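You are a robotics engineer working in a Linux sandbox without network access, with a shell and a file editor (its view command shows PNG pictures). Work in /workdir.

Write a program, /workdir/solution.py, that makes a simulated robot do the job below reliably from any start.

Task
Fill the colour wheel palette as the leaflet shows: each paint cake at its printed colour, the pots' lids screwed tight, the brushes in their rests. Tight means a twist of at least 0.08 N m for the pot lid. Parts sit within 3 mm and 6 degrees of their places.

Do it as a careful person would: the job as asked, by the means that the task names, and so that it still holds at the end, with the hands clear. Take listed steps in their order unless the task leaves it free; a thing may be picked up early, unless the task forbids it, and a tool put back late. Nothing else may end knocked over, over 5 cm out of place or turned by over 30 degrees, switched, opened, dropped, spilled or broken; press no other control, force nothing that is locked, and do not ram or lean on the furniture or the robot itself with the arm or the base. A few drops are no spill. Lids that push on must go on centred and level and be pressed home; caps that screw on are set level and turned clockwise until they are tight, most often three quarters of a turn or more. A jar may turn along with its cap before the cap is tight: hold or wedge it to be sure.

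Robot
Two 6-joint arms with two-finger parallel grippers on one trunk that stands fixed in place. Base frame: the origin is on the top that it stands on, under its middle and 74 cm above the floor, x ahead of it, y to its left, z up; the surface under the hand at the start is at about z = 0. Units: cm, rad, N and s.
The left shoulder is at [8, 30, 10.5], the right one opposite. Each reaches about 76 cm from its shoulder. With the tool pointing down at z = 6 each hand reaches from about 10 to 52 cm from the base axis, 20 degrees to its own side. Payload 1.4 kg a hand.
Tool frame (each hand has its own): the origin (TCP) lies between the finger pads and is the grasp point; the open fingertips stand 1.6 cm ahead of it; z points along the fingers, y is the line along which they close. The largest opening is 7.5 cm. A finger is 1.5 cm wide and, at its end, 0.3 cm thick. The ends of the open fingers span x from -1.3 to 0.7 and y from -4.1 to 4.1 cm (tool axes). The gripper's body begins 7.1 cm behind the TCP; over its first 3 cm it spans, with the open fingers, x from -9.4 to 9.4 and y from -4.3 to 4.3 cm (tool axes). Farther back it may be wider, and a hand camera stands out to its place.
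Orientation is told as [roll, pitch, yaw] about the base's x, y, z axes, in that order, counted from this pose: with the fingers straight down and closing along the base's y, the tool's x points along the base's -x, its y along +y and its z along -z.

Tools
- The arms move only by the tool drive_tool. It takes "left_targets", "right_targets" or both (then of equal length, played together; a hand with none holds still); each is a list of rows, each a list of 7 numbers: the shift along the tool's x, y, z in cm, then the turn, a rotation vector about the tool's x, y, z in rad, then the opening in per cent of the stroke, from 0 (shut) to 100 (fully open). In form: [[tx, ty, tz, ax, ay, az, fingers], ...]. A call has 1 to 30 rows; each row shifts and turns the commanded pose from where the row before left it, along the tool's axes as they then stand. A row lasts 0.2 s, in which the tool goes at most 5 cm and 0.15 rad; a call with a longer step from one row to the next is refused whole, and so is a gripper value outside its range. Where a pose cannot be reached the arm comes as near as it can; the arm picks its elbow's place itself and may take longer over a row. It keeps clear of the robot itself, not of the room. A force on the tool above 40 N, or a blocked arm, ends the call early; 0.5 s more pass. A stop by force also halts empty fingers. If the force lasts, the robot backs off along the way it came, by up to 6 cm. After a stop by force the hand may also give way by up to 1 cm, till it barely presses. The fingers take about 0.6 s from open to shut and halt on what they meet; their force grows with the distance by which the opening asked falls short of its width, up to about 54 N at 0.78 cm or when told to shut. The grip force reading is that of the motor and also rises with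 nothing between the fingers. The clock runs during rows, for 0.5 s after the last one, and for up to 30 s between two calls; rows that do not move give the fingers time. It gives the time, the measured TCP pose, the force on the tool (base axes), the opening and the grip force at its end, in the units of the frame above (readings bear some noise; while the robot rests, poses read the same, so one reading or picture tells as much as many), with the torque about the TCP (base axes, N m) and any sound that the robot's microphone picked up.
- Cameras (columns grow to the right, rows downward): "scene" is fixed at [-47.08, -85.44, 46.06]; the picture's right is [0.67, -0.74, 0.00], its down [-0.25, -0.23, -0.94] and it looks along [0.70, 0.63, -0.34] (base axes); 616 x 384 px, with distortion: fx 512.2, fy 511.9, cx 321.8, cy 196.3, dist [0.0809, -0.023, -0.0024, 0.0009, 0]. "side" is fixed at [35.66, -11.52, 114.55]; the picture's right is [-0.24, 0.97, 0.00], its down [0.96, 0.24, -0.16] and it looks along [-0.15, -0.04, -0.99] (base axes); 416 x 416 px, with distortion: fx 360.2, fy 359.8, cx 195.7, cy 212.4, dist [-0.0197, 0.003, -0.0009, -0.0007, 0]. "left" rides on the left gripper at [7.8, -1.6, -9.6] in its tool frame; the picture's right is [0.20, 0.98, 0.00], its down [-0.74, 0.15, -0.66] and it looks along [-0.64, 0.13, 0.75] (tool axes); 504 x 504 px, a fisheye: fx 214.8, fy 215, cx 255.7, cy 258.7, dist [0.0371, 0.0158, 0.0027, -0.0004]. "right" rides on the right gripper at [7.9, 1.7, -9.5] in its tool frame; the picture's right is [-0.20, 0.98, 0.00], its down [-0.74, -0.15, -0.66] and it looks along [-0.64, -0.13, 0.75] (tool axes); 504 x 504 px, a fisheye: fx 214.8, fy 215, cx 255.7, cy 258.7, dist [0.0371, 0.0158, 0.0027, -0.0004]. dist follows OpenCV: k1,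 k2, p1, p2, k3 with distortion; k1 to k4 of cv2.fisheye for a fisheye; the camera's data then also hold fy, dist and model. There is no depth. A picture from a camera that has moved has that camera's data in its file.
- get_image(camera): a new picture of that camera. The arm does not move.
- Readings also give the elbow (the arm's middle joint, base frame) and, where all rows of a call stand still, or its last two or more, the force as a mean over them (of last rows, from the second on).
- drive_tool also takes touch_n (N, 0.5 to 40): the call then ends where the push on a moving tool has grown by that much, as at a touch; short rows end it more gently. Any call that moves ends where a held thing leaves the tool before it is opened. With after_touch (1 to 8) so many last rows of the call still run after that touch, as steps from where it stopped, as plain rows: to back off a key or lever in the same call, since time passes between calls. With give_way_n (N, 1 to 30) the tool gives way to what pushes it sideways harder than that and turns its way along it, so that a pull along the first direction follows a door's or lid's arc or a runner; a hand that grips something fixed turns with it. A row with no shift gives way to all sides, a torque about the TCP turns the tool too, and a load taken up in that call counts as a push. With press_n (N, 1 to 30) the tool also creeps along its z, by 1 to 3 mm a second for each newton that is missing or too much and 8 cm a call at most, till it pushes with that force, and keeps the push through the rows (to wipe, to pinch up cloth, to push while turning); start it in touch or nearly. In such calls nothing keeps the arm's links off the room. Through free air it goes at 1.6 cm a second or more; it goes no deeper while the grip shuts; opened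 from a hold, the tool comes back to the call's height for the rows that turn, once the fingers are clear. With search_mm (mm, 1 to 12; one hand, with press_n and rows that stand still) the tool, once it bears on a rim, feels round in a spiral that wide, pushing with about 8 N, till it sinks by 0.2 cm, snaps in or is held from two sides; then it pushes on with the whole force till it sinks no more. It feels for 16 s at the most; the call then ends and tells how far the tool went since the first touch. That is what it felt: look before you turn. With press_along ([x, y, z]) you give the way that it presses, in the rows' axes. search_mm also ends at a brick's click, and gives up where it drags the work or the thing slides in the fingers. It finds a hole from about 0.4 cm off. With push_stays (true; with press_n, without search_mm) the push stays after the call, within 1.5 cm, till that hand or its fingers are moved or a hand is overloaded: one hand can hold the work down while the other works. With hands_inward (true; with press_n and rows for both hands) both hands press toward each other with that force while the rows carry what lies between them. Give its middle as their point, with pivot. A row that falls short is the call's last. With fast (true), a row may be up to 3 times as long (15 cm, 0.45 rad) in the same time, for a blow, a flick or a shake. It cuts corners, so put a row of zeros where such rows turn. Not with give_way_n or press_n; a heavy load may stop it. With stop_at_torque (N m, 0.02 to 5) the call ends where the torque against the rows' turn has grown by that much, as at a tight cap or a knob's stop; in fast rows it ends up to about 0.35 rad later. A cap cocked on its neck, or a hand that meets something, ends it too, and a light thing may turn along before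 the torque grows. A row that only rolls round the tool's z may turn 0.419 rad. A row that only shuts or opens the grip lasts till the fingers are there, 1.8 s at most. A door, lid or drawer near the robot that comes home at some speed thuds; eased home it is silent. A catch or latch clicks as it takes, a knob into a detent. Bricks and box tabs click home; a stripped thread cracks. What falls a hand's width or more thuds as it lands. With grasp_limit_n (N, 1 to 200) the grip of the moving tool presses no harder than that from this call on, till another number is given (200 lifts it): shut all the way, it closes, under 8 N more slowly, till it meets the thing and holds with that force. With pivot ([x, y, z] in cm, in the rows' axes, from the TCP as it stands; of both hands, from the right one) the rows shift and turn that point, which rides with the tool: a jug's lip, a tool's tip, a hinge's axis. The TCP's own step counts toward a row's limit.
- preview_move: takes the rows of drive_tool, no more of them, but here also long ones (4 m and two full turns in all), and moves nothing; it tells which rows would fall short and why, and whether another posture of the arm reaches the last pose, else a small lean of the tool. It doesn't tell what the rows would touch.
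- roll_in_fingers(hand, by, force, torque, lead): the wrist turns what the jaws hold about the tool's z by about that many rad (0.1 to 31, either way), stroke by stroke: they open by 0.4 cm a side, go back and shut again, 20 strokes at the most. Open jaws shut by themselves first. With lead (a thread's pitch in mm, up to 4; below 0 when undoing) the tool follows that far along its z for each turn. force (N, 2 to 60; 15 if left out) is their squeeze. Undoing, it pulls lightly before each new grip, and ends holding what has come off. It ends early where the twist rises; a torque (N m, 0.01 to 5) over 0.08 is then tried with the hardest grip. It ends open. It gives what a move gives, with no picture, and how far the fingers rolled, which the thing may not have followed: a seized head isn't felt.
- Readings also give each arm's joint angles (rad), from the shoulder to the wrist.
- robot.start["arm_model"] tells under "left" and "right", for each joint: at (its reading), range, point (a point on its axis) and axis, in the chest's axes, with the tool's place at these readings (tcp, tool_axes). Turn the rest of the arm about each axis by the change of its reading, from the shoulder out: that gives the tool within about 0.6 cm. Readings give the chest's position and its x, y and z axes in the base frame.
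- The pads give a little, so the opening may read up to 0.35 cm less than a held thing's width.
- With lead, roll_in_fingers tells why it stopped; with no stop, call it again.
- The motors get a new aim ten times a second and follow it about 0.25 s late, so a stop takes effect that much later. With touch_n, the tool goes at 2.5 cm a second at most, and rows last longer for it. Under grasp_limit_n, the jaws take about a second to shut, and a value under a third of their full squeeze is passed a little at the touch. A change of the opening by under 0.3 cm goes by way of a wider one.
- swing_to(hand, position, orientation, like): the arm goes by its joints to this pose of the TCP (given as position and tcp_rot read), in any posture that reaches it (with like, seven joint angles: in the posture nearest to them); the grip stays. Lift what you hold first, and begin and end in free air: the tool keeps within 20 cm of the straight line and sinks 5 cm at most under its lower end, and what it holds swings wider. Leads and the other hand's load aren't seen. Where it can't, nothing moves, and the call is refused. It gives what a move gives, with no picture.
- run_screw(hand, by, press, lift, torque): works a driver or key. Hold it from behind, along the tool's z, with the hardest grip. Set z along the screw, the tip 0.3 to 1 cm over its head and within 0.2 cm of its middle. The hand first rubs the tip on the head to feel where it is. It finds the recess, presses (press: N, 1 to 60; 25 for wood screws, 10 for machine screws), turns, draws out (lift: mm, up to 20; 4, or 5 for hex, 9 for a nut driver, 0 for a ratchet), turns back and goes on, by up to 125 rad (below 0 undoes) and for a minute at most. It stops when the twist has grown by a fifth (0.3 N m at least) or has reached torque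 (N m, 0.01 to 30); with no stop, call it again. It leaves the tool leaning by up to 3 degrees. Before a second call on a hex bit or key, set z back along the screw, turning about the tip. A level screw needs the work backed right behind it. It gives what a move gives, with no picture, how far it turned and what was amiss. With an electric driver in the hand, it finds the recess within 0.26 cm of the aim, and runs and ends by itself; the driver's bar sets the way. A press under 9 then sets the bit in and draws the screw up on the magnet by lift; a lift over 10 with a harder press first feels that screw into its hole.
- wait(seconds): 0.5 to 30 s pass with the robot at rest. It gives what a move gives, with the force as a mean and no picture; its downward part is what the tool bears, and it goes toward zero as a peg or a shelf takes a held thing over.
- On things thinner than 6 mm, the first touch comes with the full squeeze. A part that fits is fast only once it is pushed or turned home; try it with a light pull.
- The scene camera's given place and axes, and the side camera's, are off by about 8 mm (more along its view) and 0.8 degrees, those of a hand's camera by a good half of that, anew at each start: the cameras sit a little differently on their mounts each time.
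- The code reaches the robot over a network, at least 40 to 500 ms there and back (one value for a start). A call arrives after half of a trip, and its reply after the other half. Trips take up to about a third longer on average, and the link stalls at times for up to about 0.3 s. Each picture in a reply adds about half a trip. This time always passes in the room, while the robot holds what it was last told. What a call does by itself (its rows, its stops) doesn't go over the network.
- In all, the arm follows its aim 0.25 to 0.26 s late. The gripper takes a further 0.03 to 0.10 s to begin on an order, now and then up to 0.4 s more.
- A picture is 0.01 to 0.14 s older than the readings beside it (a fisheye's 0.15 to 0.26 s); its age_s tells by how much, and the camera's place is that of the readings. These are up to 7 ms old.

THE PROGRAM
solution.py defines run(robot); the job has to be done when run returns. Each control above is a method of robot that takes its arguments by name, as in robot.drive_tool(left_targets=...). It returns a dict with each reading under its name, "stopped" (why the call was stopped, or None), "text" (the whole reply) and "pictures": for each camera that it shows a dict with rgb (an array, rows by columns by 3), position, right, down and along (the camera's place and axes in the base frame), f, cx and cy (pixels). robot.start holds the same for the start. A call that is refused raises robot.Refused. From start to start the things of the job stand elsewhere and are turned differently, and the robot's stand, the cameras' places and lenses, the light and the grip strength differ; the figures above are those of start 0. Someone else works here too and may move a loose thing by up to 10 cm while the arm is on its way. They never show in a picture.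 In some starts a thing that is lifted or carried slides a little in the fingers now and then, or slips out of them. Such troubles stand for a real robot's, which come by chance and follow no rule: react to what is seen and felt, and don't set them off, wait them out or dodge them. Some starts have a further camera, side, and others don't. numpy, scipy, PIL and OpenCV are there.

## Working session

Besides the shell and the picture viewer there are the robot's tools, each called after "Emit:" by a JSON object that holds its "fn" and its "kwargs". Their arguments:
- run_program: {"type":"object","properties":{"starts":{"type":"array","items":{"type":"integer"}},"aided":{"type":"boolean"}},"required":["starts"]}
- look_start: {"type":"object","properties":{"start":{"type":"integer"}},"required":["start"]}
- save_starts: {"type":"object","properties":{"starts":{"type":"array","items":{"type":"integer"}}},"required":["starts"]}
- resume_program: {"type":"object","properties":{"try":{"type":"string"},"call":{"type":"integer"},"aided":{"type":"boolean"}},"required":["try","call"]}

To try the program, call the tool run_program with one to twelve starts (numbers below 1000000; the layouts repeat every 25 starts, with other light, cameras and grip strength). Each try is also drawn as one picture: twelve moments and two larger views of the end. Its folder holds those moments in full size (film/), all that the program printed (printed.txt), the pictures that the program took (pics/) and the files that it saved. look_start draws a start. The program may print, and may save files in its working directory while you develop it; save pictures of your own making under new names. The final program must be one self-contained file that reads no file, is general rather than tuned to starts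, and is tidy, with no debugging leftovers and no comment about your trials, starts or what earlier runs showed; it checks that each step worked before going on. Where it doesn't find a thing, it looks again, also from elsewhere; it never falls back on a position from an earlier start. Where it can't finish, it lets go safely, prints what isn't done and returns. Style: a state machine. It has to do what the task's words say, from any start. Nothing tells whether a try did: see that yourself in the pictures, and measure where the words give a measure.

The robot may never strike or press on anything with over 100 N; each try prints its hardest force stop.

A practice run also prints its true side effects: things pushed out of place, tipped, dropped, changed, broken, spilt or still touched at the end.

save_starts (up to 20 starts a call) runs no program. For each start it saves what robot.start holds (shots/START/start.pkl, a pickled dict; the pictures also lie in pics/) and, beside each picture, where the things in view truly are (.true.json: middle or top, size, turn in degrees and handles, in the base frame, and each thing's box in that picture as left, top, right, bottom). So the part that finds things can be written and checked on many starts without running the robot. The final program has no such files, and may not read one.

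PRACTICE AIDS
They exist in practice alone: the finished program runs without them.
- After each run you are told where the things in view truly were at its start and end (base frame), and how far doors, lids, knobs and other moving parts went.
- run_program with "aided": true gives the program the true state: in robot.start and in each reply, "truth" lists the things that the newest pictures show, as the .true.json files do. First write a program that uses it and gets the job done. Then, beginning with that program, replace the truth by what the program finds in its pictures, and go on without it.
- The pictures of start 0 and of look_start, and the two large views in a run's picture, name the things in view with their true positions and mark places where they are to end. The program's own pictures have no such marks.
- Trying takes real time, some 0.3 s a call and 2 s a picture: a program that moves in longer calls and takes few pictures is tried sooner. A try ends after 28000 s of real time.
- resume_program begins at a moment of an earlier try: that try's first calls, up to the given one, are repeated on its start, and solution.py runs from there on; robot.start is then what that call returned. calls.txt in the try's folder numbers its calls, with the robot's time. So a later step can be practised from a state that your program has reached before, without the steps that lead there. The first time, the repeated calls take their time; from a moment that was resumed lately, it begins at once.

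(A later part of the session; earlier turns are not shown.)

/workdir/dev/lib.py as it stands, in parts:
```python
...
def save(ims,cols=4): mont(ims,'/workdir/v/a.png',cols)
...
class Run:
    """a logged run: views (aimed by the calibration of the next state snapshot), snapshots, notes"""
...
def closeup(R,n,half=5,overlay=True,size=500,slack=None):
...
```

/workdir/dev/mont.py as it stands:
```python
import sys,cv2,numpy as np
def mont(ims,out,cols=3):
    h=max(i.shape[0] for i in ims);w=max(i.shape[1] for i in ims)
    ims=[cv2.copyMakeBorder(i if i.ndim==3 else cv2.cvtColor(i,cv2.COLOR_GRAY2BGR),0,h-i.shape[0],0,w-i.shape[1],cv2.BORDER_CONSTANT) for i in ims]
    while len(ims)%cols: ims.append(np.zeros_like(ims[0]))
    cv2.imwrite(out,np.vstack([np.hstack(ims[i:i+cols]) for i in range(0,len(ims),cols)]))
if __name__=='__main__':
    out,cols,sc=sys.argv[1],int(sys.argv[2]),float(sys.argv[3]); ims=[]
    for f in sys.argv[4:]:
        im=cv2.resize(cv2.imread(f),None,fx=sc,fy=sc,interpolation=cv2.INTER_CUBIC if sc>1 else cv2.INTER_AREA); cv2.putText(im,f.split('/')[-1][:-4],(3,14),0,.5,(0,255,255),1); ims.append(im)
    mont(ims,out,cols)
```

```bash
cd /workdir; cat dev/hooks.py dev/x_first.py dev/x_sync.py dev/lib.py dev/mock.py; ls runs
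```

```text
import pickle as _pk, time as _tm, traceback as _tb, copy as _cp
class Logged:
    def __init__(s,r): s._r=r; s.log=[]; s.start=r.start; s.Refused=r.Refused; s.n=0; s.t=0; s.log.append(('start',{},s._cl(r.start)))
    def _cl(s,r): return {k:(v if k!='pictures' else {c:{a:b for a,b in p.items() if a!='rgb'} for c,p in v.items()}) for k,v in r.items()}
    def __getattr__(s,n):
        f=getattr(s._r,n)
        def g(**kw):
            t=_tm.time(); r=f(**kw); s.n+=1; s.t=r.get('time_s',s.t); s.log.append((n,kw,s._cl(r)|{'real':_tm.time()-t,'at':t,'n':s.n})); return r
        return g
def _snap(job):
    def pl(x):
        if isinstance(x,Kind): return ('kind',[k for k in 'CAKE DISH SPONGE BRUSH POT LID'.split() if globals()[k] is x][0])
        if isinstance(x,Arm): return ('arm',x.side)
        return x
    ob=lambda o:None if o is None else {k:(_cp.deepcopy(pl(v)) if k!='under' else None) for k,v in o.__dict__.items()}
    sc=job.scene
    return dict(palette=sc.palette,leaflet=sc.leaflet,stand=sc.stand,cleared=list(sc.cleared),parts=[ob(p) for p in sc.parts],spots=[ob(s) for s in sc.spots],
        arms={s:{k:_cp.deepcopy(pl(v)) for k,v in a.__dict__.items() if k not in('robot','nominal','linkage')}|dict(lens=a.linkage.lens,errors=a.linkage.errors) for s,a in job.arms.items()},
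        arm=job.arm.side,part=None if job.part is None else sc.parts.index(job.part),spot=ob(job.spot),spot_i=sc.spots.index(job.spot) if job.spot in sc.spots else None,move=ob(job.move),local=job.palette,looks=job.looks,
        points=job.points if _snap.first else None,unseen=None if job.unseen is None else job.unseen.astype('f2'))
_snap.first=True
_STATES='find_palette calibrate find_leaflet take_stock search choose_part reach grasp carry align insert release set_down check screw recover finish'.split()+globals().get('_MORE',[])
def run(robot):
    robot=Logged(robot);job=Job(robot);t=_tm.time();tr=open('trace.txt','w')
    def T(*a): print(robot.n,round(robot.t),*a,file=tr,flush=True)
    globals()['_T']=T
    np.set_printoptions(precision=3,suppress=True,linewidth=200)
    for name in _STATES:
        def wrap(name=name,f=getattr(job,name)):
            robot.log.append(('state',dict(name=name,n=robot.n,snap=_snap(job)),None));_snap.first=job.points is None
            T(name,job.part and job.part.name,job.arm.side)
            try: r=f()
            except Exception as e: T('   !!',repr(e));raise
            if name=='check': T('   verdict',job.part.name,*job.verdict)
            if name=='choose_part' and r==job.reach: T('   plan',job.part.name,job.move.arm.side,'final',job.move.final,'cost',round(job.move.cost,1),'pitch',round(math.degrees(math.asin((flat(0,0,0,-job.move.way)@job.move.grip)[0,2]))),job.spot.middle)
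            if name=='grasp': T('   opening',job.arm.opening,between(inv(job.move.grip),job.arm.hold))
            return r
        setattr(job,name,wrap)
    look=Arm.look
    def lk(arm):
        v=look(arm);robot.log.append(('view',dict(side=arm.side,joints=arm.joints,opening=arm.opening,hold=_cp.deepcopy(arm.hold) if arm.kind else None,n=robot.n),None));return v
    Arm.look=lk
    drive=Arm.drive
    def dr(arm,rows,**k):
        q0=arm.joints
        try: return drive(arm,rows,**k)
        finally: robot.log.append(('note',dict(side=arm.side,q0=q0,q=arm.joints,aim=arm.aim,sense=arm.sense,leads=arm.leads.copy(),n=robot.n),None))
    Arm.drive=dr
    settle=Arm.settle
    def st(arm,goal,point,*a,**k):
        b=between(goal,arm.tool@point);n=robot.n;settle(arm,goal,point,*a,**k);T('   settle',b[:3],'->',between(goal,arm.tool@point),robot.n-n)
    Arm.settle=st
    sl,sp=job.see_load,job.see_palette
    def see_load(view):
        h=job.arm.hold;r=sl(view);T('   load',between(h,job.arm.hold));return r
    def see_palette(view,*a):
        p=job.scene.palette;r=sp(view,*a);T('   palette',between(p,r),'' if job.arm.kind is None else between(r@job.part.seat@job.move.turn,view.tool@job.arm.hold));return r
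    job.see_load,job.see_palette=see_load,see_palette
    try:
        if '_prepare' in globals(): _prepare(job)
        job.run()
    except Exception: _tb.print_exc()
    finally:
        _pk.dump(robot.log,open('log.pkl','wb'))
        print('real',round(_tm.time()-t),'cpu',round(_tm.process_time()),'calls',robot.n,'pics',sum(n=='get_image' for n,_,_ in robot.log))


def _prepare(job):
    keep=[p for p in job.scene.parts if p.name in('pink','red','white','dish','sponge','brush','pot','lid')]
    for p in job.scene.parts:
        if p not in keep: p.setbacks=99


def _prepare(job):
    import pickle
    robot=job.robot;out=[]
    def swing(arm):
        T=arm.nominal.tool(arm.aim);q=arm.aim*np.where([1,0,0,0,1,1],SIDES[arm.side],1)+(0,0,0,0,math.pi/2,0)
        t0=robot.t;q0=arm.joints
        r=robot.swing_to(hand=arm.side,position=T[:3,3].tolist(),orientation=Rotation.from_matrix(T[:3,:3]@TOOL_DOWN).as_euler('xyz').tolist(),like=np.insert(q,2,0).tolist())
        arm.read(r);_T('swing',robot.t-t0,arm.aim-q0,'->',arm.aim-arm.joints,r['stopped'],[l for l in r['text'].split('\n') if not l.startswith(('time','left','right_','chest','truth'))])
    def go():
        arm=job.arms['right'];L=arm.nominal;rng=np.random.default_rng(1)
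        def P(s,r,z,p,roll=0,tilt=0): return solve_joints(pose(about(2,s)@(r,0,z),about(2,s)@about(1,-p)@TOOL_DOWN@about(0,tilt)@about(2,roll)))
        job.go(np.array([-.9,.85,.5,1.25,0,0.]));swing(arm);swing(arm)
        for r,p in((49,.2),(45,.2),(35,.1),(22,0),(56,.6),(50,.5)):
            q=P(-0.9,r,9,p)
            if not L.room(q)>0: continue
            job.go(q);_T('at',r,p,q,arm.aim-arm.joints)
            for k in range(3):
                arm.drive(arm.still(3));_T('  still',arm.aim-arm.joints)
            for j in(1,2,3):
                for d in(.06,-.06):
                    a=arm.aim.copy();a[j]+=d;arm.drive(arm.rows_to(a,1.2)+arm.still());_T('  j',j,d,arm.aim-arm.joints)
        job.go(P(0,28,18,0.2));swing(arm)
        r=robot.preview_move(right_targets=[[0,0,1,0,0,0,100]]);_T(r['text'],list(r))
        H=arm.aim;body=Body(L,7.5);fx=Solids(FIXTURES)
        while len(out)<900:
            kind=len(out)%3;roll=rng.uniform(-2,2);tilt=rng.uniform(-.3,.3)*(rng.random()<.3)
            if kind==0:
                s=rng.uniform(-1.5,.3);b=P(s,rng.uniform(5,14),rng.uniform(1.5,16),rng.uniform(-.6,.3),roll,tilt);a=P(s,26,rng.uniform(6,16),0.1,roll)
            else:
                s=rng.uniform(1.2,2.1);r=rng.uniform(18,50);z=rng.uniform(2,20);p=rng.uniform(-.2,.8);b=P(s,r,z,p,roll,tilt)
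                a=P(s,14,15,0.1,roll) if kind==1 and s>1.5 else b+np.eye(6)[0]*(.6-s)
            if not(L.room(a)>.03 and L.room(b)>.03 and L.room(np.linspace(a,b,20)).min()>.03) or body.clearance(b,fx)>1: continue
            Q=np.r_[np.linspace(H,a,8),np.linspace(a,b,24)[1:]];T=L.tool(Q)
            try: r=robot._r.preview_move(right_targets=[[*map(float,between(x,y)),100.] for x,y in zip(T,T[1:])])
            except robot.Refused as e: _T(e);continue
            out.append((kind,Q,r['text']))
        pickle.dump(out,open('probe.pkl','wb'))
    job.run=go
import sys,glob,pickle,json,time; sys.path.insert(0,'/workdir/dev')
for _f in sorted(glob.glob('/workdir/src/[a-z]_*.py')): exec(compile(open(_f).read(),_f,'exec'))
import geo
from mont import mont
from xlib import rpy
np.set_printoptions(linewidth=200,suppress=True,precision=3)
def draw(v,items,box=None,s=2,gam=.8):
    x0,y0,x1,y1=box or (0,0,504,340)
    im=cv2.resize((255*(np.clip(v.rgb,0,255)[max(y0,0):y1,max(x0,0):x1,::-1]/255)**gam).astype('u1'),None,fx=s,fy=s,interpolation=cv2.INTER_CUBIC)
    for sh,T in items:
        P=carry(T,sh.edges(carry(inv(T),v.eye))[:,0])
        for u in v.pixels(P): cv2.circle(im,tuple(((u-[max(x0,0),max(y0,0)]+.5)*s-.5).round().astype(int).tolist()),1 if s>=2 else 0,(0,0,255),-1)
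    return im
def around(v,p,r=45):
    u=v.pixels(np.array(p,float)).astype(int); return (u[0]-r,u[1]-r,u[0]+r,u[1]+r)
def rawviews(run):
    L=pickle.load(open(run+'/log.pkl','rb'));fs=[f for f in sorted(glob.glob(run+'/pics/*.png')) if '/000_' not in f];out=[];last=L[0][2];K={s:Linkage(s) for s in SIDES}
    for n,kw,r in L:
        if n in('drive_tool','wait','roll_in_fingers'): last=r
        if n=='get_image':
            p=geo.load(fs[len(out)]);s=kw['camera']
            v=View(p,s,K[s],K[s].joints(reading_pose(last,s)),last[s+'_opening']);v.read=last;v.pic=p;v.file=fs[len(out)];out.append(v)
    return L[0][2],out,K
def allviews(run):
    tr,Tp,L=pickle.load(open('/workdir/dev/all.pkl','rb'))[run];out=[]
    for d in L: v=View.__new__(View);v.__dict__.update(d);out.append(v)
    return tr,Tp,out
def look(v,p,half=4.5,n=400,gam=.7,items=(),raw=True):
    p=np.array(p,float);z=unit(p-v.eye);x=unit(np.cross(z,UP));y=np.cross(z,x);g=np.linspace(-half,half,n)
    uv=v.pixels(p+g[None,:,None]*x+g[:,None,None]*y).astype('f4')
    im=cv2.remap(np.asarray(v.pic['rgb'],'f4') if raw else v.rgb,uv,None,cv2.INTER_LANCZOS4);im=(255*(np.clip(im,0,255)[...,::-1]/255)**gam).astype('u1').copy()
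    for sh,T in items:
        P=carry(T,sh.edges(carry(inv(T),v.eye))[:,0] if hasattr(sh,'edges') else sh)-v.eye;P=P*(norm(p-v.eye)/(P@z))[:,None]
        for a,b in zip(P@x,P@y): cv2.circle(im,(int(round((a+half)/2/half*(n-1))),int(round((b+half)/2/half*(n-1)))),1,(0,0,255),-1)
    return im
def save(ims,cols=4): mont(ims,'/workdir/v/a.png',cols)
def ortho(v,T,x0,x1,y0,y1,z,s=40,gam=.7,grid=1):
    a,b=np.meshgrid(np.arange(x0,x1,1/s),np.arange(y1,y0,-1/s));P=carry(T,np.stack([a,b,a*0+z],-1))
    im=cv2.remap(np.asarray(v.pic['rgb'],'f4'),v.pixels(P).astype('f4'),None,cv2.INTER_LANCZOS4);im=(255*(np.clip(im,0,255)[...,::-1]/255)**gam).astype('u1').copy()
    if grid:
        for x in range(math.ceil(x0),math.ceil(x1),grid):
            cv2.putText(im,str(x),(int((x-x0)*s)-6,12),0,.4,(0,0,255),1)
            for y in range(math.ceil(y0),math.ceil(y1),grid): cv2.circle(im,(int((x-x0)*s),int((y1-y)*s)),1,(0,0,255),-1)
        for y in range(math.ceil(y0),math.ceil(y1),grid): cv2.putText(im,str(y),(0,int((y1-y)*s)+4),0,.4,(0,0,255),1)
    return im
def jobviews(run):
    run='/workdir/runs/'+run;st,V,K=rawviews(run);J=pickle.load(open(run+'/job.pkl','rb'))
    for s in K: K[s].lens=J['link'][s][0];K[s].set_errors(J['link'][s][1])
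    for v in V: v.aim(K[v.side])
    sc=Scene();sc.palette=J['palette'];sc.leaflet=J['leaflet']
    L=pickle.load(open(run+'/log.pkl','rb'));tr={}
    for n,kw,r in L:
        for t in (r or {}).get('truth',[]): tr[t['name'],tuple(t['centre'])]=t
    return sc,V,K,list(tr.values())
class Run:
    """a logged run: views (aimed by the calibration of the next state snapshot), snapshots, notes"""
    def __init__(s,name):
        s.dir=glob.glob('/workdir/runs/'+name+'*')[0];s.L=L=pickle.load(open(s.dir+'/log.pkl','rb'))
        fs=[f for f in sorted(glob.glob(s.dir+'/pics/*.png')) if '/000_' not in f];s.states=[kw for n,kw,r in L if n=='state'];s.notes=[kw for n,kw,r in L if n=='note']
        s.V=[];st=None;last=None;s.calls={r['n']:(n,kw,r) for n,kw,r in L if r and 'n' in r};s.fs=fs
        for n,kw,r in L:
            if n=='state': st=kw
            if n=='get_image': last=r
            if n=='view': s.V.append(dict(kw,state=st,file=fs[len(s.V)],truth=last.get('truth',[]),t=last.get('time_s')))
        s.byn={v['n']:k for k,v in enumerate(s.V)}
    def link(s,side,snap=None):
        a=(snap or s.states[-1]['snap'])['arms'][side];K=Linkage(side);K.lens=a['lens'];K.set_errors(a['errors']);return K
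    def view(s,k):
        d=s.V[k];p=geo.load(d['file']);v=View(p,d['side'],s.link(d['side']),d['joints'],d['opening']);v.pic=p;v.d=d;v.hold=d['hold'];v.snap=d['state']['snap'];return v
    def at(s,n): return s.view(s.byn[n])
    def scene(s,snap):
        sc=Scene();sc.palette,sc.leaflet,sc.stand,sc.cleared=snap['palette'],snap['leaflet'],snap['stand'],list(snap['cleared'])
        for p,d in zip(sc.parts,snap['parts']): p.__dict__.update({k:v for k,v in d.items() if k not in('kind','under')})
        for d in snap['spots']: o=Spot.__new__(Spot);o.__dict__.update(d);o.kind=globals()[d['kind'][1]];sc.spots.append(o)
        return sc
def after(R,n):
    "the snapshot of the first state that begins after call n"
    return next(s['snap'] for s in R.states if s['n']>=n)
def closeup(R,n,half=5,overlay=True,size=500,slack=None):
    v=R.at(n);sn=v.snap;sc=R.scene(sn);p=sc.parts[sn['part']];items=[]
    f=follow_palette(v,sc.palette,Solids(sc.seated()+([] if v.hold is None else p.kind.shape.solids_at(v.tool@v.hold))));P=f.place if f else sc.palette
    nx=after(R,n)['arms'][v.side]
    T=v.tool@nx['hold'] if v.hold is not None else P@p.seat@sn['move']['turn']
    if v.hold is not None: T=fit_shape(v,p.kind.shape,T,slack or [.2,.2,.2,.03,.03,.03]).place
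    if overlay: items=[(PALETTE,P),(p.kind.shape,T)]
    im=look(v,carry(T,p.kind.middle),half,size,items=items);cv2.putText(im,'%d %s'%(n,p.name),(5,18),0,.6,(0,255,255),2);return im
import lib
from lib import *
import p1,copy,io,contextlib
from multiprocessing import Pool
class Mock:
    class Refused(Exception): pass
    def __init__(s):
        s.start=p1.R.start;s.K={k:Linkage(k) for k in SIDES};s.cmd={k:reading_pose(s.start,k) for k in SIDES};s.q={k:s.K[k].joints(s.cmd[k]) for k in SIDES};s.op={k:7.5 for k in SIDES};s.t=0;s.n=0;s.pics=0;s.rng=np.random.default_rng(0)
    def drive_tool(s,**kw):
        side='left' if 'left_targets' in kw else 'right';rows=kw[side+'_targets'];assert 1<=len(rows)<=30
        for r in rows:
            assert norm(np.array(r[:3]))<=5 and norm(np.array(r[3:6]))<=.15 and np.isfinite(r).all(),r
            s.cmd[side]=nudged(s.cmd[side],np.array(r[:6]));a=s.K[side].joints(s.cmd[side]);assert s.K[side].room(a)>-.01,a
            d=Arm.FRICTION*.9+Arm.SCATTER*s.rng.normal(size=6)*.8+.002;s.q[side]=np.clip(s.q[side],a-d,a+d)
            s.op[side]=r[6]*.075 if r[6]>0 else s.job.move.width-.1
        s.t+=.2*len(rows)+.75;s.n+=1
        T=s.K[side].tool(s.q[side]);e=Rotation.from_matrix(T[:3,:3]@TOOL_DOWN).as_euler('xyz')
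        return {'stopped':None,side+'_joint angles':np.insert(s.q[side]*np.where([1,0,0,0,1,1],SIDES[side],1)+(0,0,0,0,math.pi/2,0),2,0).tolist(),side+'_opening':s.op[side],side+'_position':T[:3,3],side+'_tcp_rot':e}
    def get_image(s,camera): s.pics+=1;return s.start
lib.refit=lambda v,k,p,*a,**kw:Fit(p,1,100)
lib.fit_shape=lambda v,s,p,*a,**kw:Fit(p,1,200)
lib.follow_palette=lambda v,p,*a,**kw:Fit(p,1,200)
Scene.observe=lambda *a:None
def one(i):
    j0=p1.mk(i);R=Mock();job=Job(R);R.job=job;job.scene=j0.scene;t=time.time();job.looks=99
    job.find_palette=job.take_stock;o=io.StringIO()
    with contextlib.redirect_stdout(o if __name__=="__main__" else sys.stdout):
        try: job.run()
        except Exception: import traceback;print(traceback.format_exc()[-900:])
    print(i,'cpu',round(time.time()-t),'sim',round(R.t),'calls',R.n,'pics',R.pics,o.getvalue().replace('\n',' | '),flush=True)
if __name__=='__main__':
    Pool(2).map(one,[int(a) for a in sys.argv[1:]],1)
003_start0
004_start0
005_start0
005_start10
005_start4
005_start5
006_start25
007_start0
007_start2
007_start20
008_start1
008_start11
008_start17
008_start19
008_start6
008_start9
009_start19
009_start9
010_start100
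010_start101
010_start119
010_start120
011_start100
011_start101
011_start119
011_start120
012_start100
013_start100
014_start100
```

```bash
cd /workdir/dev; cat > q1.py <<'E'
from lib import *
R=Run('011_start101')
print([v['n'] for v in R.V if v['n']>250])
save([closeup(R,n,5,o,400) for o in (False,True) for n in (263,288,370,380)]+[closeup(R,n,5,o,400) for o in (False,True) for n in (393,397,413,417)],4)
E
python q1.py; sed -n '/^2[5-9][0-9] \|^[34][0-9][0-9] /p' ../runs/011_start101/trace.txt | cut -c1-200 | head -150
```

```text
[252, 258, 263, 267, 276, 280, 284, 288, 290, 293, 301, 307, 311, 315, 317, 324, 327, 331, 333, 339, 347, 355, 363, 370, 380, 382, 390, 393, 397, 399, 407, 413, 417, 419, 424, 432, 436]
252 437 grasp sponge right
254 442    settle [-0.231  0.149 -0.08 ] -> [-0.02   0.007 -0.116 -0.002  0.002 -0.04 ] 1
256 446    opening 3.36 [ 0.003  0.    -0.118  0.    -0.     0.   ]
256 446 carry sponge right
257 452 align sponge right
258 452    load [ 0.199  0.013  0.112  0.    -0.031 -0.002]
258 452    palette [-0.096  0.021  0.09  -0.008 -0.002  0.001] [-0.021 -0.146  1.558  0.002 -0.032 -0.006]
262 457    settle [-0.118 -0.132  0.375] -> [ 0.028 -0.002  0.011  0.     0.001 -0.01 ] 3
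263 457    load [-0.025  0.008  0.038  0.001 -0.001 -0.002]
263 457    palette [-0.06  -0.012  0.135 -0.009  0.006  0.001] [-0.037 -0.084  1.146  0.001  0.008 -0.013]
263 457 insert sponge right
265 462    !! Setback('it did not go into its place')
265 462 recover sponge right
265 462 carry sponge right
266 464 align sponge right
267 464    load [-0.068 -0.027  0.012 -0.001  0.046  0.001]
267 464    palette [ 0.091  0.072  0.113 -0.006 -0.001 -0.002] [ 0.121 -0.153  1.943 -0.018  0.046 -0.   ]
275 472    settle [-0.063  0.07  -0.133] -> [-0.005 -0.01   0.001 -0.003  0.002 -0.003] 7
276 472    load [-0.015 -0.003  0.004 -0.002 -0.001  0.   ]
276 472    palette [-0.027 -0.027  0.069 -0.009 -0.003  0.002] [-0.045 -0.1    1.067 -0.008 -0.    -0.004]
276 472 insert sponge right
278 476    !! Setback('it did not go into its place')
278 476 recover sponge right
278 476 carry sponge right
279 478 align sponge right
280 478    load [ 0.014 -0.006 -0.014 -0.001  0.003  0.001]
280 478    palette [-0.01  -0.04   0.073 -0.008 -0.002  0.001] [ 0.016 -0.152  1.794 -0.015  0.003  0.007]
283 482    settle [-0.162 -0.032  0.037] -> [ 0.023 -0.012 -0.011  0.005 -0.001 -0.006] 2
284 482    load [-0.012 -0.002  0.013 -0.001 -0.001  0.   ]
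284 482    palette [ 0.018  0.006  0.089 -0.008 -0.004  0.   ] [ 0.023 -0.087  1.014  0.004 -0.004 -0.006]
284 482 insert sponge right
285 484 release sponge right
287 487 check sponge right
288 487    palette [-0.013 -0.089  0.046 -0.01  -0.002 -0.003] 
288 487    verdict sponge 0.8555555555555555 77 [ 0.129 -0.054 -0.108 -0.001 -0.044  0.004]
288 487 choose_part sponge right
288 487    plan brush right final True cost 2.5 pitch -10 [ 48.356 -52.378   1.481]
288 487 reach brush right
290 491    !! Setback('it is no longer where it was seen')
290 491 recover brush right
291 494 choose_part brush right
291 494    plan brush right final True cost 4.0 pitch 10 [ 51.629 -52.91    1.453]
291 494 reach brush right
293 496 grasp brush right
297 504    settle [-0.176 -0.25  -0.469] -> [-0.08  -0.146 -0.353  0.002  0.017 -0.001] 3
299 507    opening 0.87 [-0.064  0.    -0.274 -0.     0.     0.   ]
299 507 carry brush right
300 513 align brush right
301 513    load [ 0.264 -0.08   0.798 -0.    -0.025 -0.003]
301 513    palette [-0.002  0.148  0.123 -0.007 -0.002 -0.   ] [ 0.523 -0.42   1.955 -0.007 -0.034  0.003]
306 519    settle [ 0.233 -0.305 -0.327] -> [-0.002  0.003 -0.042  0.001  0.009 -0.006] 4
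307 519    load [ 0.004  0.002 -0.035 -0.    -0.007  0.   ]
307 519    palette [-0.112 -0.043  0.168 -0.008 -0.003  0.002] [ 0.04   0.19   0.805  0.002  0.002 -0.008]
310 522    settle [ 0.089  0.049 -0.137] -> [-0.009  0.004 -0.063  0.006  0.005 -0.006] 3
311 522    load [ 0.014  0.002 -0.012 -0.    -0.007 -0.   ]
311 522    palette [ 0.047  0.003  0.123 -0.007 -0.004 -0.001] [-0.08   0.147  0.923  0.005 -0.    -0.006]
311 522 insert brush right
312 524 release brush right
314 527 check brush right
315 527    palette [-0.071 -0.075  0.137 -0.006 -0.004  0.004] 
315 527    verdict brush 0.5189873417721519 41 [-0.087 -0.056 -0.065  0.    -0.027  0.01 ]
315 527 choose_part brush right
315 527    plan brush right final True cost 3.2 pitch -10 [ 48.686 -51.701   1.324]
315 527 reach brush right
317 532 grasp brush right
320 538    settle [-0.138 -0.157 -0.442] -> [ 0.013 -0.065 -0.281 -0.006  0.026  0.009] 2
322 541    opening 0.91 [-0.077  0.    -0.24   0.    -0.     0.   ]
322 541 carry brush right
323 546 align brush right
324 546    load [ 0.161  0.061  0.171  0.    -0.068 -0.001]
324 546    palette [ 0.056  0.151  0.075 -0.006 -0.001  0.001] [ 0.215 -0.112  1.408 -0.002 -0.071  0.001]
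326 549    settle [ 0.019 -0.074 -0.028] -> [-0.021  0.    -0.038  0.004  0.002  0.013] 1
327 549    load [ 0.002  0.014  0.007  0.    -0.002 -0.002]
327 549    palette [ 0.016  0.068  0.132 -0.003 -0.002 -0.003] [-0.075  0.16   0.888  0.001  0.001  0.014]
327 549 insert brush right
328 551 release brush right
330 554 check brush right
331 554    palette [ 0.102 -0.113  0.165 -0.003 -0.004 -0.001] 
331 554    verdict brush 0.9078947368421053 69 [ 0.187 -0.066 -0.117  0.    -0.016  0.005]
331 554 choose_part brush right
331 554    plan pot right final True cost 1.8 pitch 10 [ 29.128 -44.429   1.901]
331 554 reach pot right
333 558 grasp pot right
335 564    settle [0.19  0.267 0.371] -> [ 0.081  0.016  0.062  0.005  0.003 -0.035] 1
337 567    opening 4.39 [ 0.04   0.     0.025  0.    -0.     0.   ]
337 567 carry pot right
338 571 align pot right
339 571    load [ 0.219 -0.048 -0.236  0.002  0.019  0.   ]
339 571    palette [ 0.002 -0.056  0.173 -0.002 -0.002 -0.002] [ 0.667 -0.233  2.039 -0.001  0.012  0.002]
346 579    settle [ 0.09  -0.14   0.082] -> [-0.     0.023  0.009  0.004  0.008  0.01 ] 6
347 579    load [-0.011  0.011 -0.001  0.002  0.002 -0.002]
347 579    palette [-0.173 -0.037  0.161 -0.002  0.001  0.008] [-0.265  0.046  1.701  0.007  0.012  0.   ]
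354 588    settle [-0.265  0.096  0.051] -> [-0.004  0.086 -0.185  0.012 -0.002 -0.003] 7
355 588    load [-0.002 -0.002 -0.006 -0.     0.002 -0.   ]
355 588    palette [ 0.081 -0.041  0.243 -0.003 -0.001 -0.003] [ 0.103 -0.041  1.372  0.011 -0.002  0.   ]
362 596    settle [ 0.105  0.006 -0.278] -> [ 0.009 -0.037  0.113  0.001  0.009 -0.008] 7
363 596    load [-0.017  0.012  0.023  0.002 -0.002 -0.002]
363 596    palette [-0.123  0.093  0.237  0.002  0.001  0.004] [-0.17   0.056  1.76   0.008  0.008 -0.014]
369 603    settle [-0.17   0.111  0.11 ] -> [-0.015 -0.004 -0.096  0.007 -0.006 -0.003] 6
370 603    load [-0.027  0.041  0.029  0.006 -0.002 -0.009]
370 603    palette [ 0.163 -0.036  0.206 -0.001 -0.001 -0.004] [ 0.154 -0.092  1.62   0.01  -0.01  -0.008]
376 610    settle [ 0.158 -0.042 -0.03 ] -> [ 0.026  0.027 -0.05   0.012 -0.001  0.003] 6
376 610 insert pot right
377 613 release pot right
379 616 check pot right
380 616    palette [-0.06  -0.094  0.195 -0.005 -0.003 -0.001] 
380 616    verdict pot 0.4322916666666667 83 [ 0.296 -0.316  0.217 -0.069 -0.018 -0.071]
380 616 choose_part pot right
380 616    plan pot right final True cost 1.6 pitch 10 [ 13.711 -44.466   1.923]
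380 616 reach pot right
382 623 grasp pot right
386 631    settle [ 0.426 -0.201  0.205] -> [-0.118  0.22  -0.206 -0.023 -0.039 -0.075] 3
388 635    opening 4.48 [-0.251  0.    -0.28   0.    -0.     0.   ]
388 635 carry pot right
389 639 align pot right
390 639    load [-0.024  0.129  0.04   0.015  0.037 -0.025]
390 639    palette [ 0.209  0.101  0.139 -0.005 -0.004 -0.004] [ 0.112  0.216  2.594  0.017  0.023 -0.011]
392 642    settle [-0.08  -0.089 -0.049] -> [ 0.019 -0.009 -0.11   0.002 -0.    -0.009] 1
393 642    load [ 0.026 -0.003 -0.021  0.003 -0.002 -0.005]
393 642    palette [-0.048  0.053  0.1   -0.004 -0.003  0.001] [ 0.037 -0.067  1.574  0.004 -0.002 -0.015]
393 642 insert pot right
394 646 release pot right
396 649 check pot right
397 649    palette [ 0.066 -0.048  0.157 -0.005 -0.001 -0.002] 
397 649    verdict pot 0.8205128205128205 160 [ 0.206 -0.004 -0.04   0.001 -0.035 -0.007]
397 649 choose_part pot right
397 649    plan lid right final True cost 4.4 pitch 10 [ 40.934 -53.216   0.8  ]
397 649 reach lid right
399 652 grasp lid right
403 659    settle [-0.181 -0.127 -0.167] -> [-0.139 -0.013 -0.094 -0.004 -0.007  0.013] 3
405 663    opening 4.18 [-0.038  0.     0.004  0.    -0.     0.   ]
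405 663 carry lid right
406 667 align lid right
407 667    load [ 0.071 -0.025  0.    -0.     0.054 -0.   ]
407 667    palette [-0.099 -0.089  0.156 -0.003 -0.006  0.003] [-0.139 -0.106  1.854  0.001  0.051 -0.003]
412 673    settle [-0.312  0.005 -0.359] -> [-0.003  0.005 -0.083  0.005 -0.012  0.01 ] 4
413 673    load [ 0.016 -0.018 -0.02   0.001  0.001  0.   ]
413 673    palette [-0.027  0.076  0.194 -0.005 -0.004 -0.   ] [-0.031  0.037  1.345  0.004 -0.011  0.011]
413 673 insert lid right
414 678 screw lid right
414 678 release lid right
416 680 check lid right
417 680    palette [-0.123 -0.104  0.129 -0.006 -0.004  0.002] 
417 680    verdict lid 0.5555555555555556 45 [-0.295  0.025  0.307 -0.053 -0.032 -0.   ]
417 680 choose_part lid right
417 680    plan lid right final True cost 3.4 pitch 0 [ 37.316 -44.505   1.008]
417 680 reach lid right
419 685 grasp lid right
420 689    settle [-0.061  0.02   0.053] -> [-0.061  0.02   0.053 -0.004  0.001  0.001] 0
422 692    opening 4.22 [-0.073  0.     0.181  0.     0.     0.   ]
```

View /workdir/v/a.png

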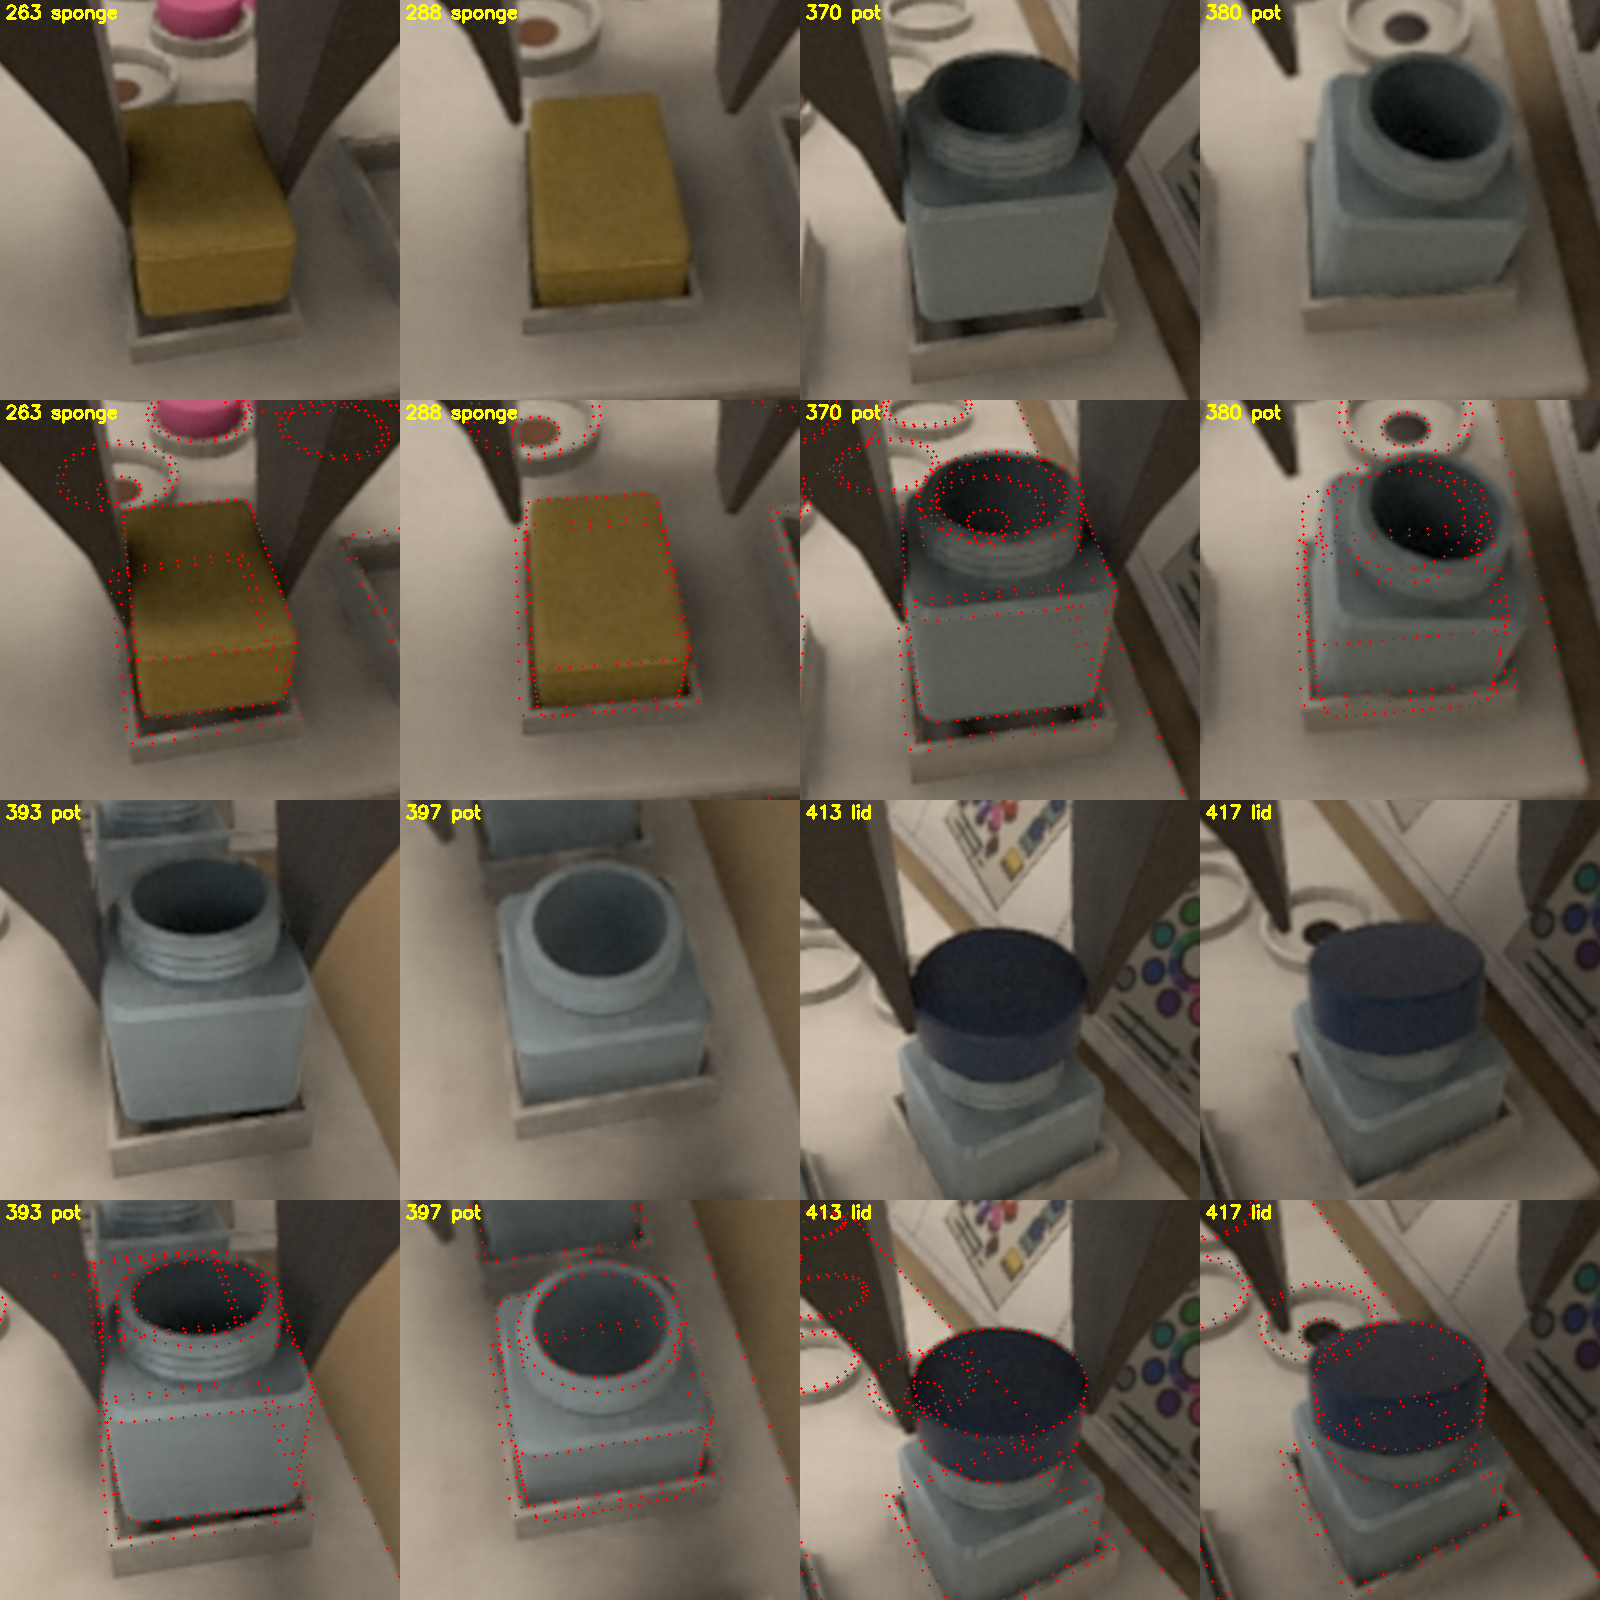

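```bash
cd /workdir/dev; cat > q2.py <<'E'
from lib import *
R=Run('011_start101')
for n in (370,380,397,413,417,436):
    d=R.V[R.byn[n]]
    print(n,[(t['name'],t.get('centre'),t.get('turn'),{k:v for k,v in t.items() if k not in('name','centre','turn','box','size')}) for t in d['truth'] if 'pot' in t['name'] or 'pal' in t['name'] or 'lid' in t['name']])
E
python q2.py; ls ../runs/011_start101; cat ../runs/011_start101/printed.txt | head -40; sed -n '372,382p;412,418p' ../runs/011_start101/calls.txt | cut -c1-200
```

```text
370 [('colour wheel palette', [36.3, -18.8, 1.3], None, {'yaw': -89.0, 'tilt': 0, 'foot_top_z': [0.0, 2.6]}), ('water pot', [46.6, -30.4, 5.4], None, {'yaw': 0.0, 'tilt': 1, 'foot_top_z': [2.8, 8.0]}), ('water pot', [12.7, -44.3, 2.5], None, {'yaw': -87.0, 'tilt': 0, 'foot_top_z': [0.0, 5.0]})]
380 [('colour wheel palette', [36.3, -18.8, 1.3], None, {'yaw': -89.0, 'tilt': 0, 'foot_top_z': [0.0, 2.6]}), ('water pot', [46.8, -30.5, 4.0], None, {'yaw': 1.0, 'tilt': 10, 'foot_top_z': [1.2, 6.9]}), ('water pot', [12.7, -44.3, 2.5], None, {'yaw': -87.0, 'tilt': 0, 'foot_top_z': [0.0, 5.0]})]
397 [('colour wheel palette', [36.3, -18.8, 1.3], None, {'yaw': -89.0, 'tilt': 0, 'foot_top_z': [0.0, 2.6]}), ('water pot', [46.8, -30.5, 4.0], None, {'yaw': 1.0, 'tilt': 10, 'foot_top_z': [1.2, 6.9]}), ('water pot', [38.7, -30.6, 3.7], None, {'yaw': 0.0, 'tilt': 0, 'foot_top_z': [1.2, 6.2]})]
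413 [('colour wheel palette', [36.3, -18.8, 1.3], None, {'yaw': -89.0, 'tilt': 0, 'foot_top_z': [0.0, 2.6]}), ('water pot', [46.6, -30.4, 3.7], None, {'yaw': 1.0, 'tilt': 0, 'foot_top_z': [1.2, 6.2]}), ('water pot', [38.7, -30.6, 3.7], None, {'yaw': 0.0, 'tilt': 0, 'foot_top_z': [1.2, 6.2]})]
417 [('colour wheel palette', [36.3, -18.8, 1.3], None, {'yaw': -89.0, 'tilt': 0, 'foot_top_z': [0.0, 2.6]}), ('water pot', [46.5, -30.5, 3.7], None, {'yaw': 1.0, 'tilt': 0, 'foot_top_z': [1.2, 6.2]}), ('water pot', [38.7, -30.6, 3.7], None, {'yaw': 0.0, 'tilt': 0, 'foot_top_z': [1.2, 6.2]})]
436 [('colour wheel palette', [36.3, -18.8, 1.3], None, {'yaw': -89.0, 'tilt': 0, 'foot_top_z': [0.0, 2.6]}), ('water pot', [46.5, -30.5, 3.7], None, {'yaw': 1.0, 'tilt': 0, 'foot_top_z': [1.2, 6.2]}), ('water pot', [38.7, -30.6, 3.7], None, {'yaw': 1.0, 'tilt': 0, 'foot_top_z': [1.2, 6.2]})]
calls.txt
film
film.png
log.pkl
pics
printed.txt
solution.py
trace.txt
pink: it is no longer where it was seen
pink: it is no longer where it was seen
white: it is no longer where it was seen
white: it did not go into its place
white: it did not go into its place
sponge: it did not go into its place
sponge: it did not go into its place
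brush: it is no longer where it was seen
not done: orange, yellow, green, teal, blue, purple, grey, brown, black
real 1301 cpu 98 calls 437 pics 96
372 605.4 s drive_tool
373 606.4 s drive_tool
374 608.0 s drive_tool
375 609.0 s drive_tool
376 610.2 s drive_tool
377 613.1 s drive_tool
378 614.3 s drive_tool
379 616.3 s drive_tool
380 616.4 s get_image
381 623.0 s drive_tool
382 623.1 s get_image
412 673.0 s drive_tool
413 673.1 s get_image
414 677.5 s drive_tool
415 678.7 s drive_tool
416 680.4 s drive_tool
417 680.5 s get_image
418 685.0 s drive_tool
```

```bash
cd /workdir/dev; cat > q3.py <<'E'
from lib import *
R=Run('011_start101')
pa=None
for d in R.notes:
    if 338<=d['n']<=378:
        print(d['n'],'moved',np.round(1000*(d['q']-d['q0'])).astype(int),'lag',np.round(1000*(d['aim']-d['q'])).astype(int),'daim',np.round(1000*(d['aim']-pa)).astype(int),d['sense'].astype(int),np.round(1000*d['leads']).astype(int).tolist() if d['n'] in(338,376) else '')
    pa=d['aim']
print(d['q'],[x['q'] for x in R.notes if x['n']==376])
import re,collections
c=collections.Counter()
for r in('011_start100','011_start101','011_start119','011_start120'):
    for n,(nm,kw,rep) in Run(r).calls.items():
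        for l in rep.get('text','').split('\n'):
            if not l.startswith(('time','left_','right_','chest','truth')): c[re.sub(r'-?\d+\.?\d*','#',l)[:260]]+=1
for k,v in c.most_common(30): print(v,k)
E
python q3.py
```

```text
338 moved [ 538  596 -719  277  -77 -790] lag [  3  16 -13  12 -12 -19] daim [ 547  622 -709  273  -80 -803] [ 1  1 -1  1 -1 -1] [[-6, -19, -19, -17, -18, -11], [11, 19, 17, 13, 17, 14]]
340 moved [-21  -3  16 -11 -14 -20] lag [ -7 -24  27 -19 -15 -12] daim [-31 -42  55 -42 -17 -12] [-1 -1  1 -1 -1 -1] 
341 moved [ 2  2 -1 18  0  0] lag [-11 -13  13  -1  -8  -5] daim [ -2  12 -15  37   7   6] [-1 -1  1  1 -1 -1] 
342 moved [ 1  0  0 -6 10  0] lag [ -4 -11  12 -24  15  -5] daim [  7   2  -1 -30  34   0] [-1 -1  1 -1  1 -1] 
343 moved [  0  -2   1 -16   0   8] lag [ -3  -9  11 -12   8   9] daim [ 1  0  0 -3 -7 22] [-1 -1  1 -1  1  1] 
344 moved [ 2  0  0  8  0 -4] lag [ -5 -11  12   6   8 -12] daim [  0  -2   1  26   0 -25] [-1 -1  1  1  1 -1] 
345 moved [-3  0  0  2  0  2] lag [ -7 -11  12  -2   8  -8] daim [-5  0  0 -6  0  6] [-1 -1  1  1  1 -1] 
346 moved [  1   2   0   0   0 -13] lag [ -4 -13  12   0   8 -11] daim [  4   0   0   2   0 -16] [-1 -1  1  1  1 -1] 
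348 moved [  0  -2   0   0 -14 -15] lag [ -3  -9  12   0 -15 -12] daim [  1   2   0   0 -37 -16] [-1 -1  1  1 -1 -1] 
349 moved [-1  0  0  2  0  7] lag [ -8 -11  12  -2  -8   6] daim [-6 -2  0  0  7 25] [-1 -1  1  1 -1  1] 
350 moved [ 0  2 -1  2  0  0] lag [ -3 -13  13 -22  -8   4] daim [  5   0   0 -19   0  -2] [-1 -1  1 -1 -1  1] 
351 moved [0 0 0 0 0 0] lag [ -3 -11  12 -23  -8   4] daim [ 0  2 -1 -1  0  0] [-1 -1  1 -1 -1  1] 
352 moved [  1   0   0 -10   0   0] lag [ -4 -11  12 -15  -8   4] daim [ 0  0  0 -2  0  0] [-1 -1  1 -1 -1  1] 
353 moved [ 2 -2  0 13  0 14] lag [-5 -9 12 -3 -8  5] daim [ 1  0  0 25  0 15] [-1 -1  1  1 -1  1] 
354 moved [-3 10 -2 -6  0 -4] lag [ -7  13  14 -22  -8 -14] daim [ -6  32   0 -25   0 -23] [-1  1  1 -1 -1 -1] 
356 moved [ 3 -1  3 -6 10  9] lag [ -6 -27   9  -8  11   6] daim [  5 -41  -2   7  29  29] [-1 -1  1 -1  1  1] 
357 moved [-2 -2  0  3 -2  2] lag [ -1 -30  12   3   9   0] daim [ 3 -4  3 14 -4 -4] [-1 -1  1  1  1  1] 
358 moved [ 0  0  0  0  2 -4] lag [ -3 -32  12  -3   5 -12] daim [ -2  -2   0  -6  -2 -16] [-1 -1  1  1  1 -1] 
359 moved [ 0  0  0  0 -4  0] lag [ -3 -35  12  -3 -15  -8] daim [  0  -2   0   0 -24   5] [-1 -1  1  1 -1 -1] 
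360 moved [ 0 -2  0 -1  0 -2] lag [ -3 -35  12  -2  -8  -6] daim [ 0 -2  0  0  7  0] [-1 -1  1  1 -1 -1] 
361 moved [ 2  0  0  0  0 10] lag [ -5 -36  12  -3  -8   4] daim [ 0 -1  0 -1  0 19] [-1 -1  1  1 -1  1] 
362 moved [ 0 -7  0  0  4 -3] lag [ -3 -31  12  -3  15 -12] daim [  2  -2   0   0  27 -19] [-1 -1  1  1  1 -1] 
364 moved [  0  -3   0   0  -8 -21] lag [ -3 -18  12  -3 -15 -13] daim [  0  10   0   0 -38 -22] [-1 -1  1  1 -1 -1] 
365 moved [ 0  6 -1  3  0 -1] lag [ -3  16  13  -6  -8 -15] daim [ 0 39  0  0  7 -3] [-1  1  1  1 -1 -1] 
366 moved [-2  3  0 -6  0  5] lag [ -1   1  12 -18  -8   8] daim [  0 -12  -1 -18   0  28] [-1  1  1 -1 -1  1] 
367 moved [-1 -1  0 -6 -5  7] lag [ -2   5  12  -8 -14   9] daim [ -2   3   0   4 -11   8] [-1  1  1 -1 -1  1] 
368 moved [ 0  1  0  7  0 -9] lag [ -3   3  12   3  -8 -12] daim [ -1  -1   0  18   7 -30] [-1  1  1  1 -1 -1] 
369 moved [0 0 0 0 0 4] lag [-3  4 12 -3 -8  7] daim [ 0  1  0 -6  0 24] [-1  1  1  1 -1  1] 
371 moved [1 0 0 0 8 2] lag [-4  4 12 -3 13 10] daim [ 0  0  0  0 30  5] [-1  1  1  1  1  1] 
372 moved [ 0  0  0 -2  0  3] lag [-3  4 12 -1  7  9] daim [ 1  0  0  0 -7  2] [-1  1  1  1  1  1] 
373 moved [  2   0   0   5   0 -11] lag [ -5   4  12   2   7 -14] daim [  0   0   0   8   0 -33] [-1  1  1  1  1 -1] 
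374 moved [-3  0  0  2  0 -5] lag [ -7   4  12  -5   7 -12] daim [-5  0  0 -5  0 -3] [-1  1  1  1  1 -1] 
375 moved [ 1  0  0 -2  0 -8] lag [ -4   4  12  -1   7 -13] daim [ 4  0  0  2  0 -9] [-1  1  1  1  1 -1] 
376 moved [0 0 1 0 0 9] lag [-3  4 11 -3  7 10] daim [ 1  0  0 -2  0 31] [-1  1  1  1  1  1] [[-7, -33, -19, -19, -15, -13], [11, 16, 22, 3, 14, 9]]
377 moved [  0  18  37 -43  -4   1] lag [ -3  18  21 -18  11   2] daim [ -1  32  47 -59   0  -7] [-1  1  1 -1  1  1] 
378 moved [-1  0  3 -8  0  0] lag [ -2  18  18 -10  11   2] daim [0 0 0 0 0 0] [-1  1  1 -1  1  1] 
[-0.995 -0.231  1.959  1.41   0.002  0.005] [array([ 0.001,  0.592,  1.278,  1.331, -0.209, -1.59 ])]
802 right joints allow a turn about the tool's z of: [#, #]
388 taken
358 left joints allow a turn about the tool's z of: [#, #]
8 right hand out of reach, approached as far as the arm can: row # (row #: the arm would meet the robot's body; short by # cm and # rad)
6 left hand out of reach, approached as far as the arm can: row # (row #: joint # at its end (# is at the shoulder); short by # cm and # rad)
4 stops so far: #, the hardest at # N
4 stopped in row # (right hand): the force on the tool passed its limit at # N (the readings are from after the stop); the commanded pose is now the measured one
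2 left hand out of reach, approached as far as the arm can: row # (row #: the arm would meet the robot's body; short by # cm and # rad)
2 stopped in row # (right hand): the held thing left the tool; the commanded pose is now the measured one
1 right hand out of reach, approached as far as the arm can: row # (row #: joint # at its end (# is at the shoulder); short by # cm and # rad)
1 left hand out of reach, approached as far as the arm can: row # (row #: the arm can't take that pose from this posture; short by # cm and # rad)
```

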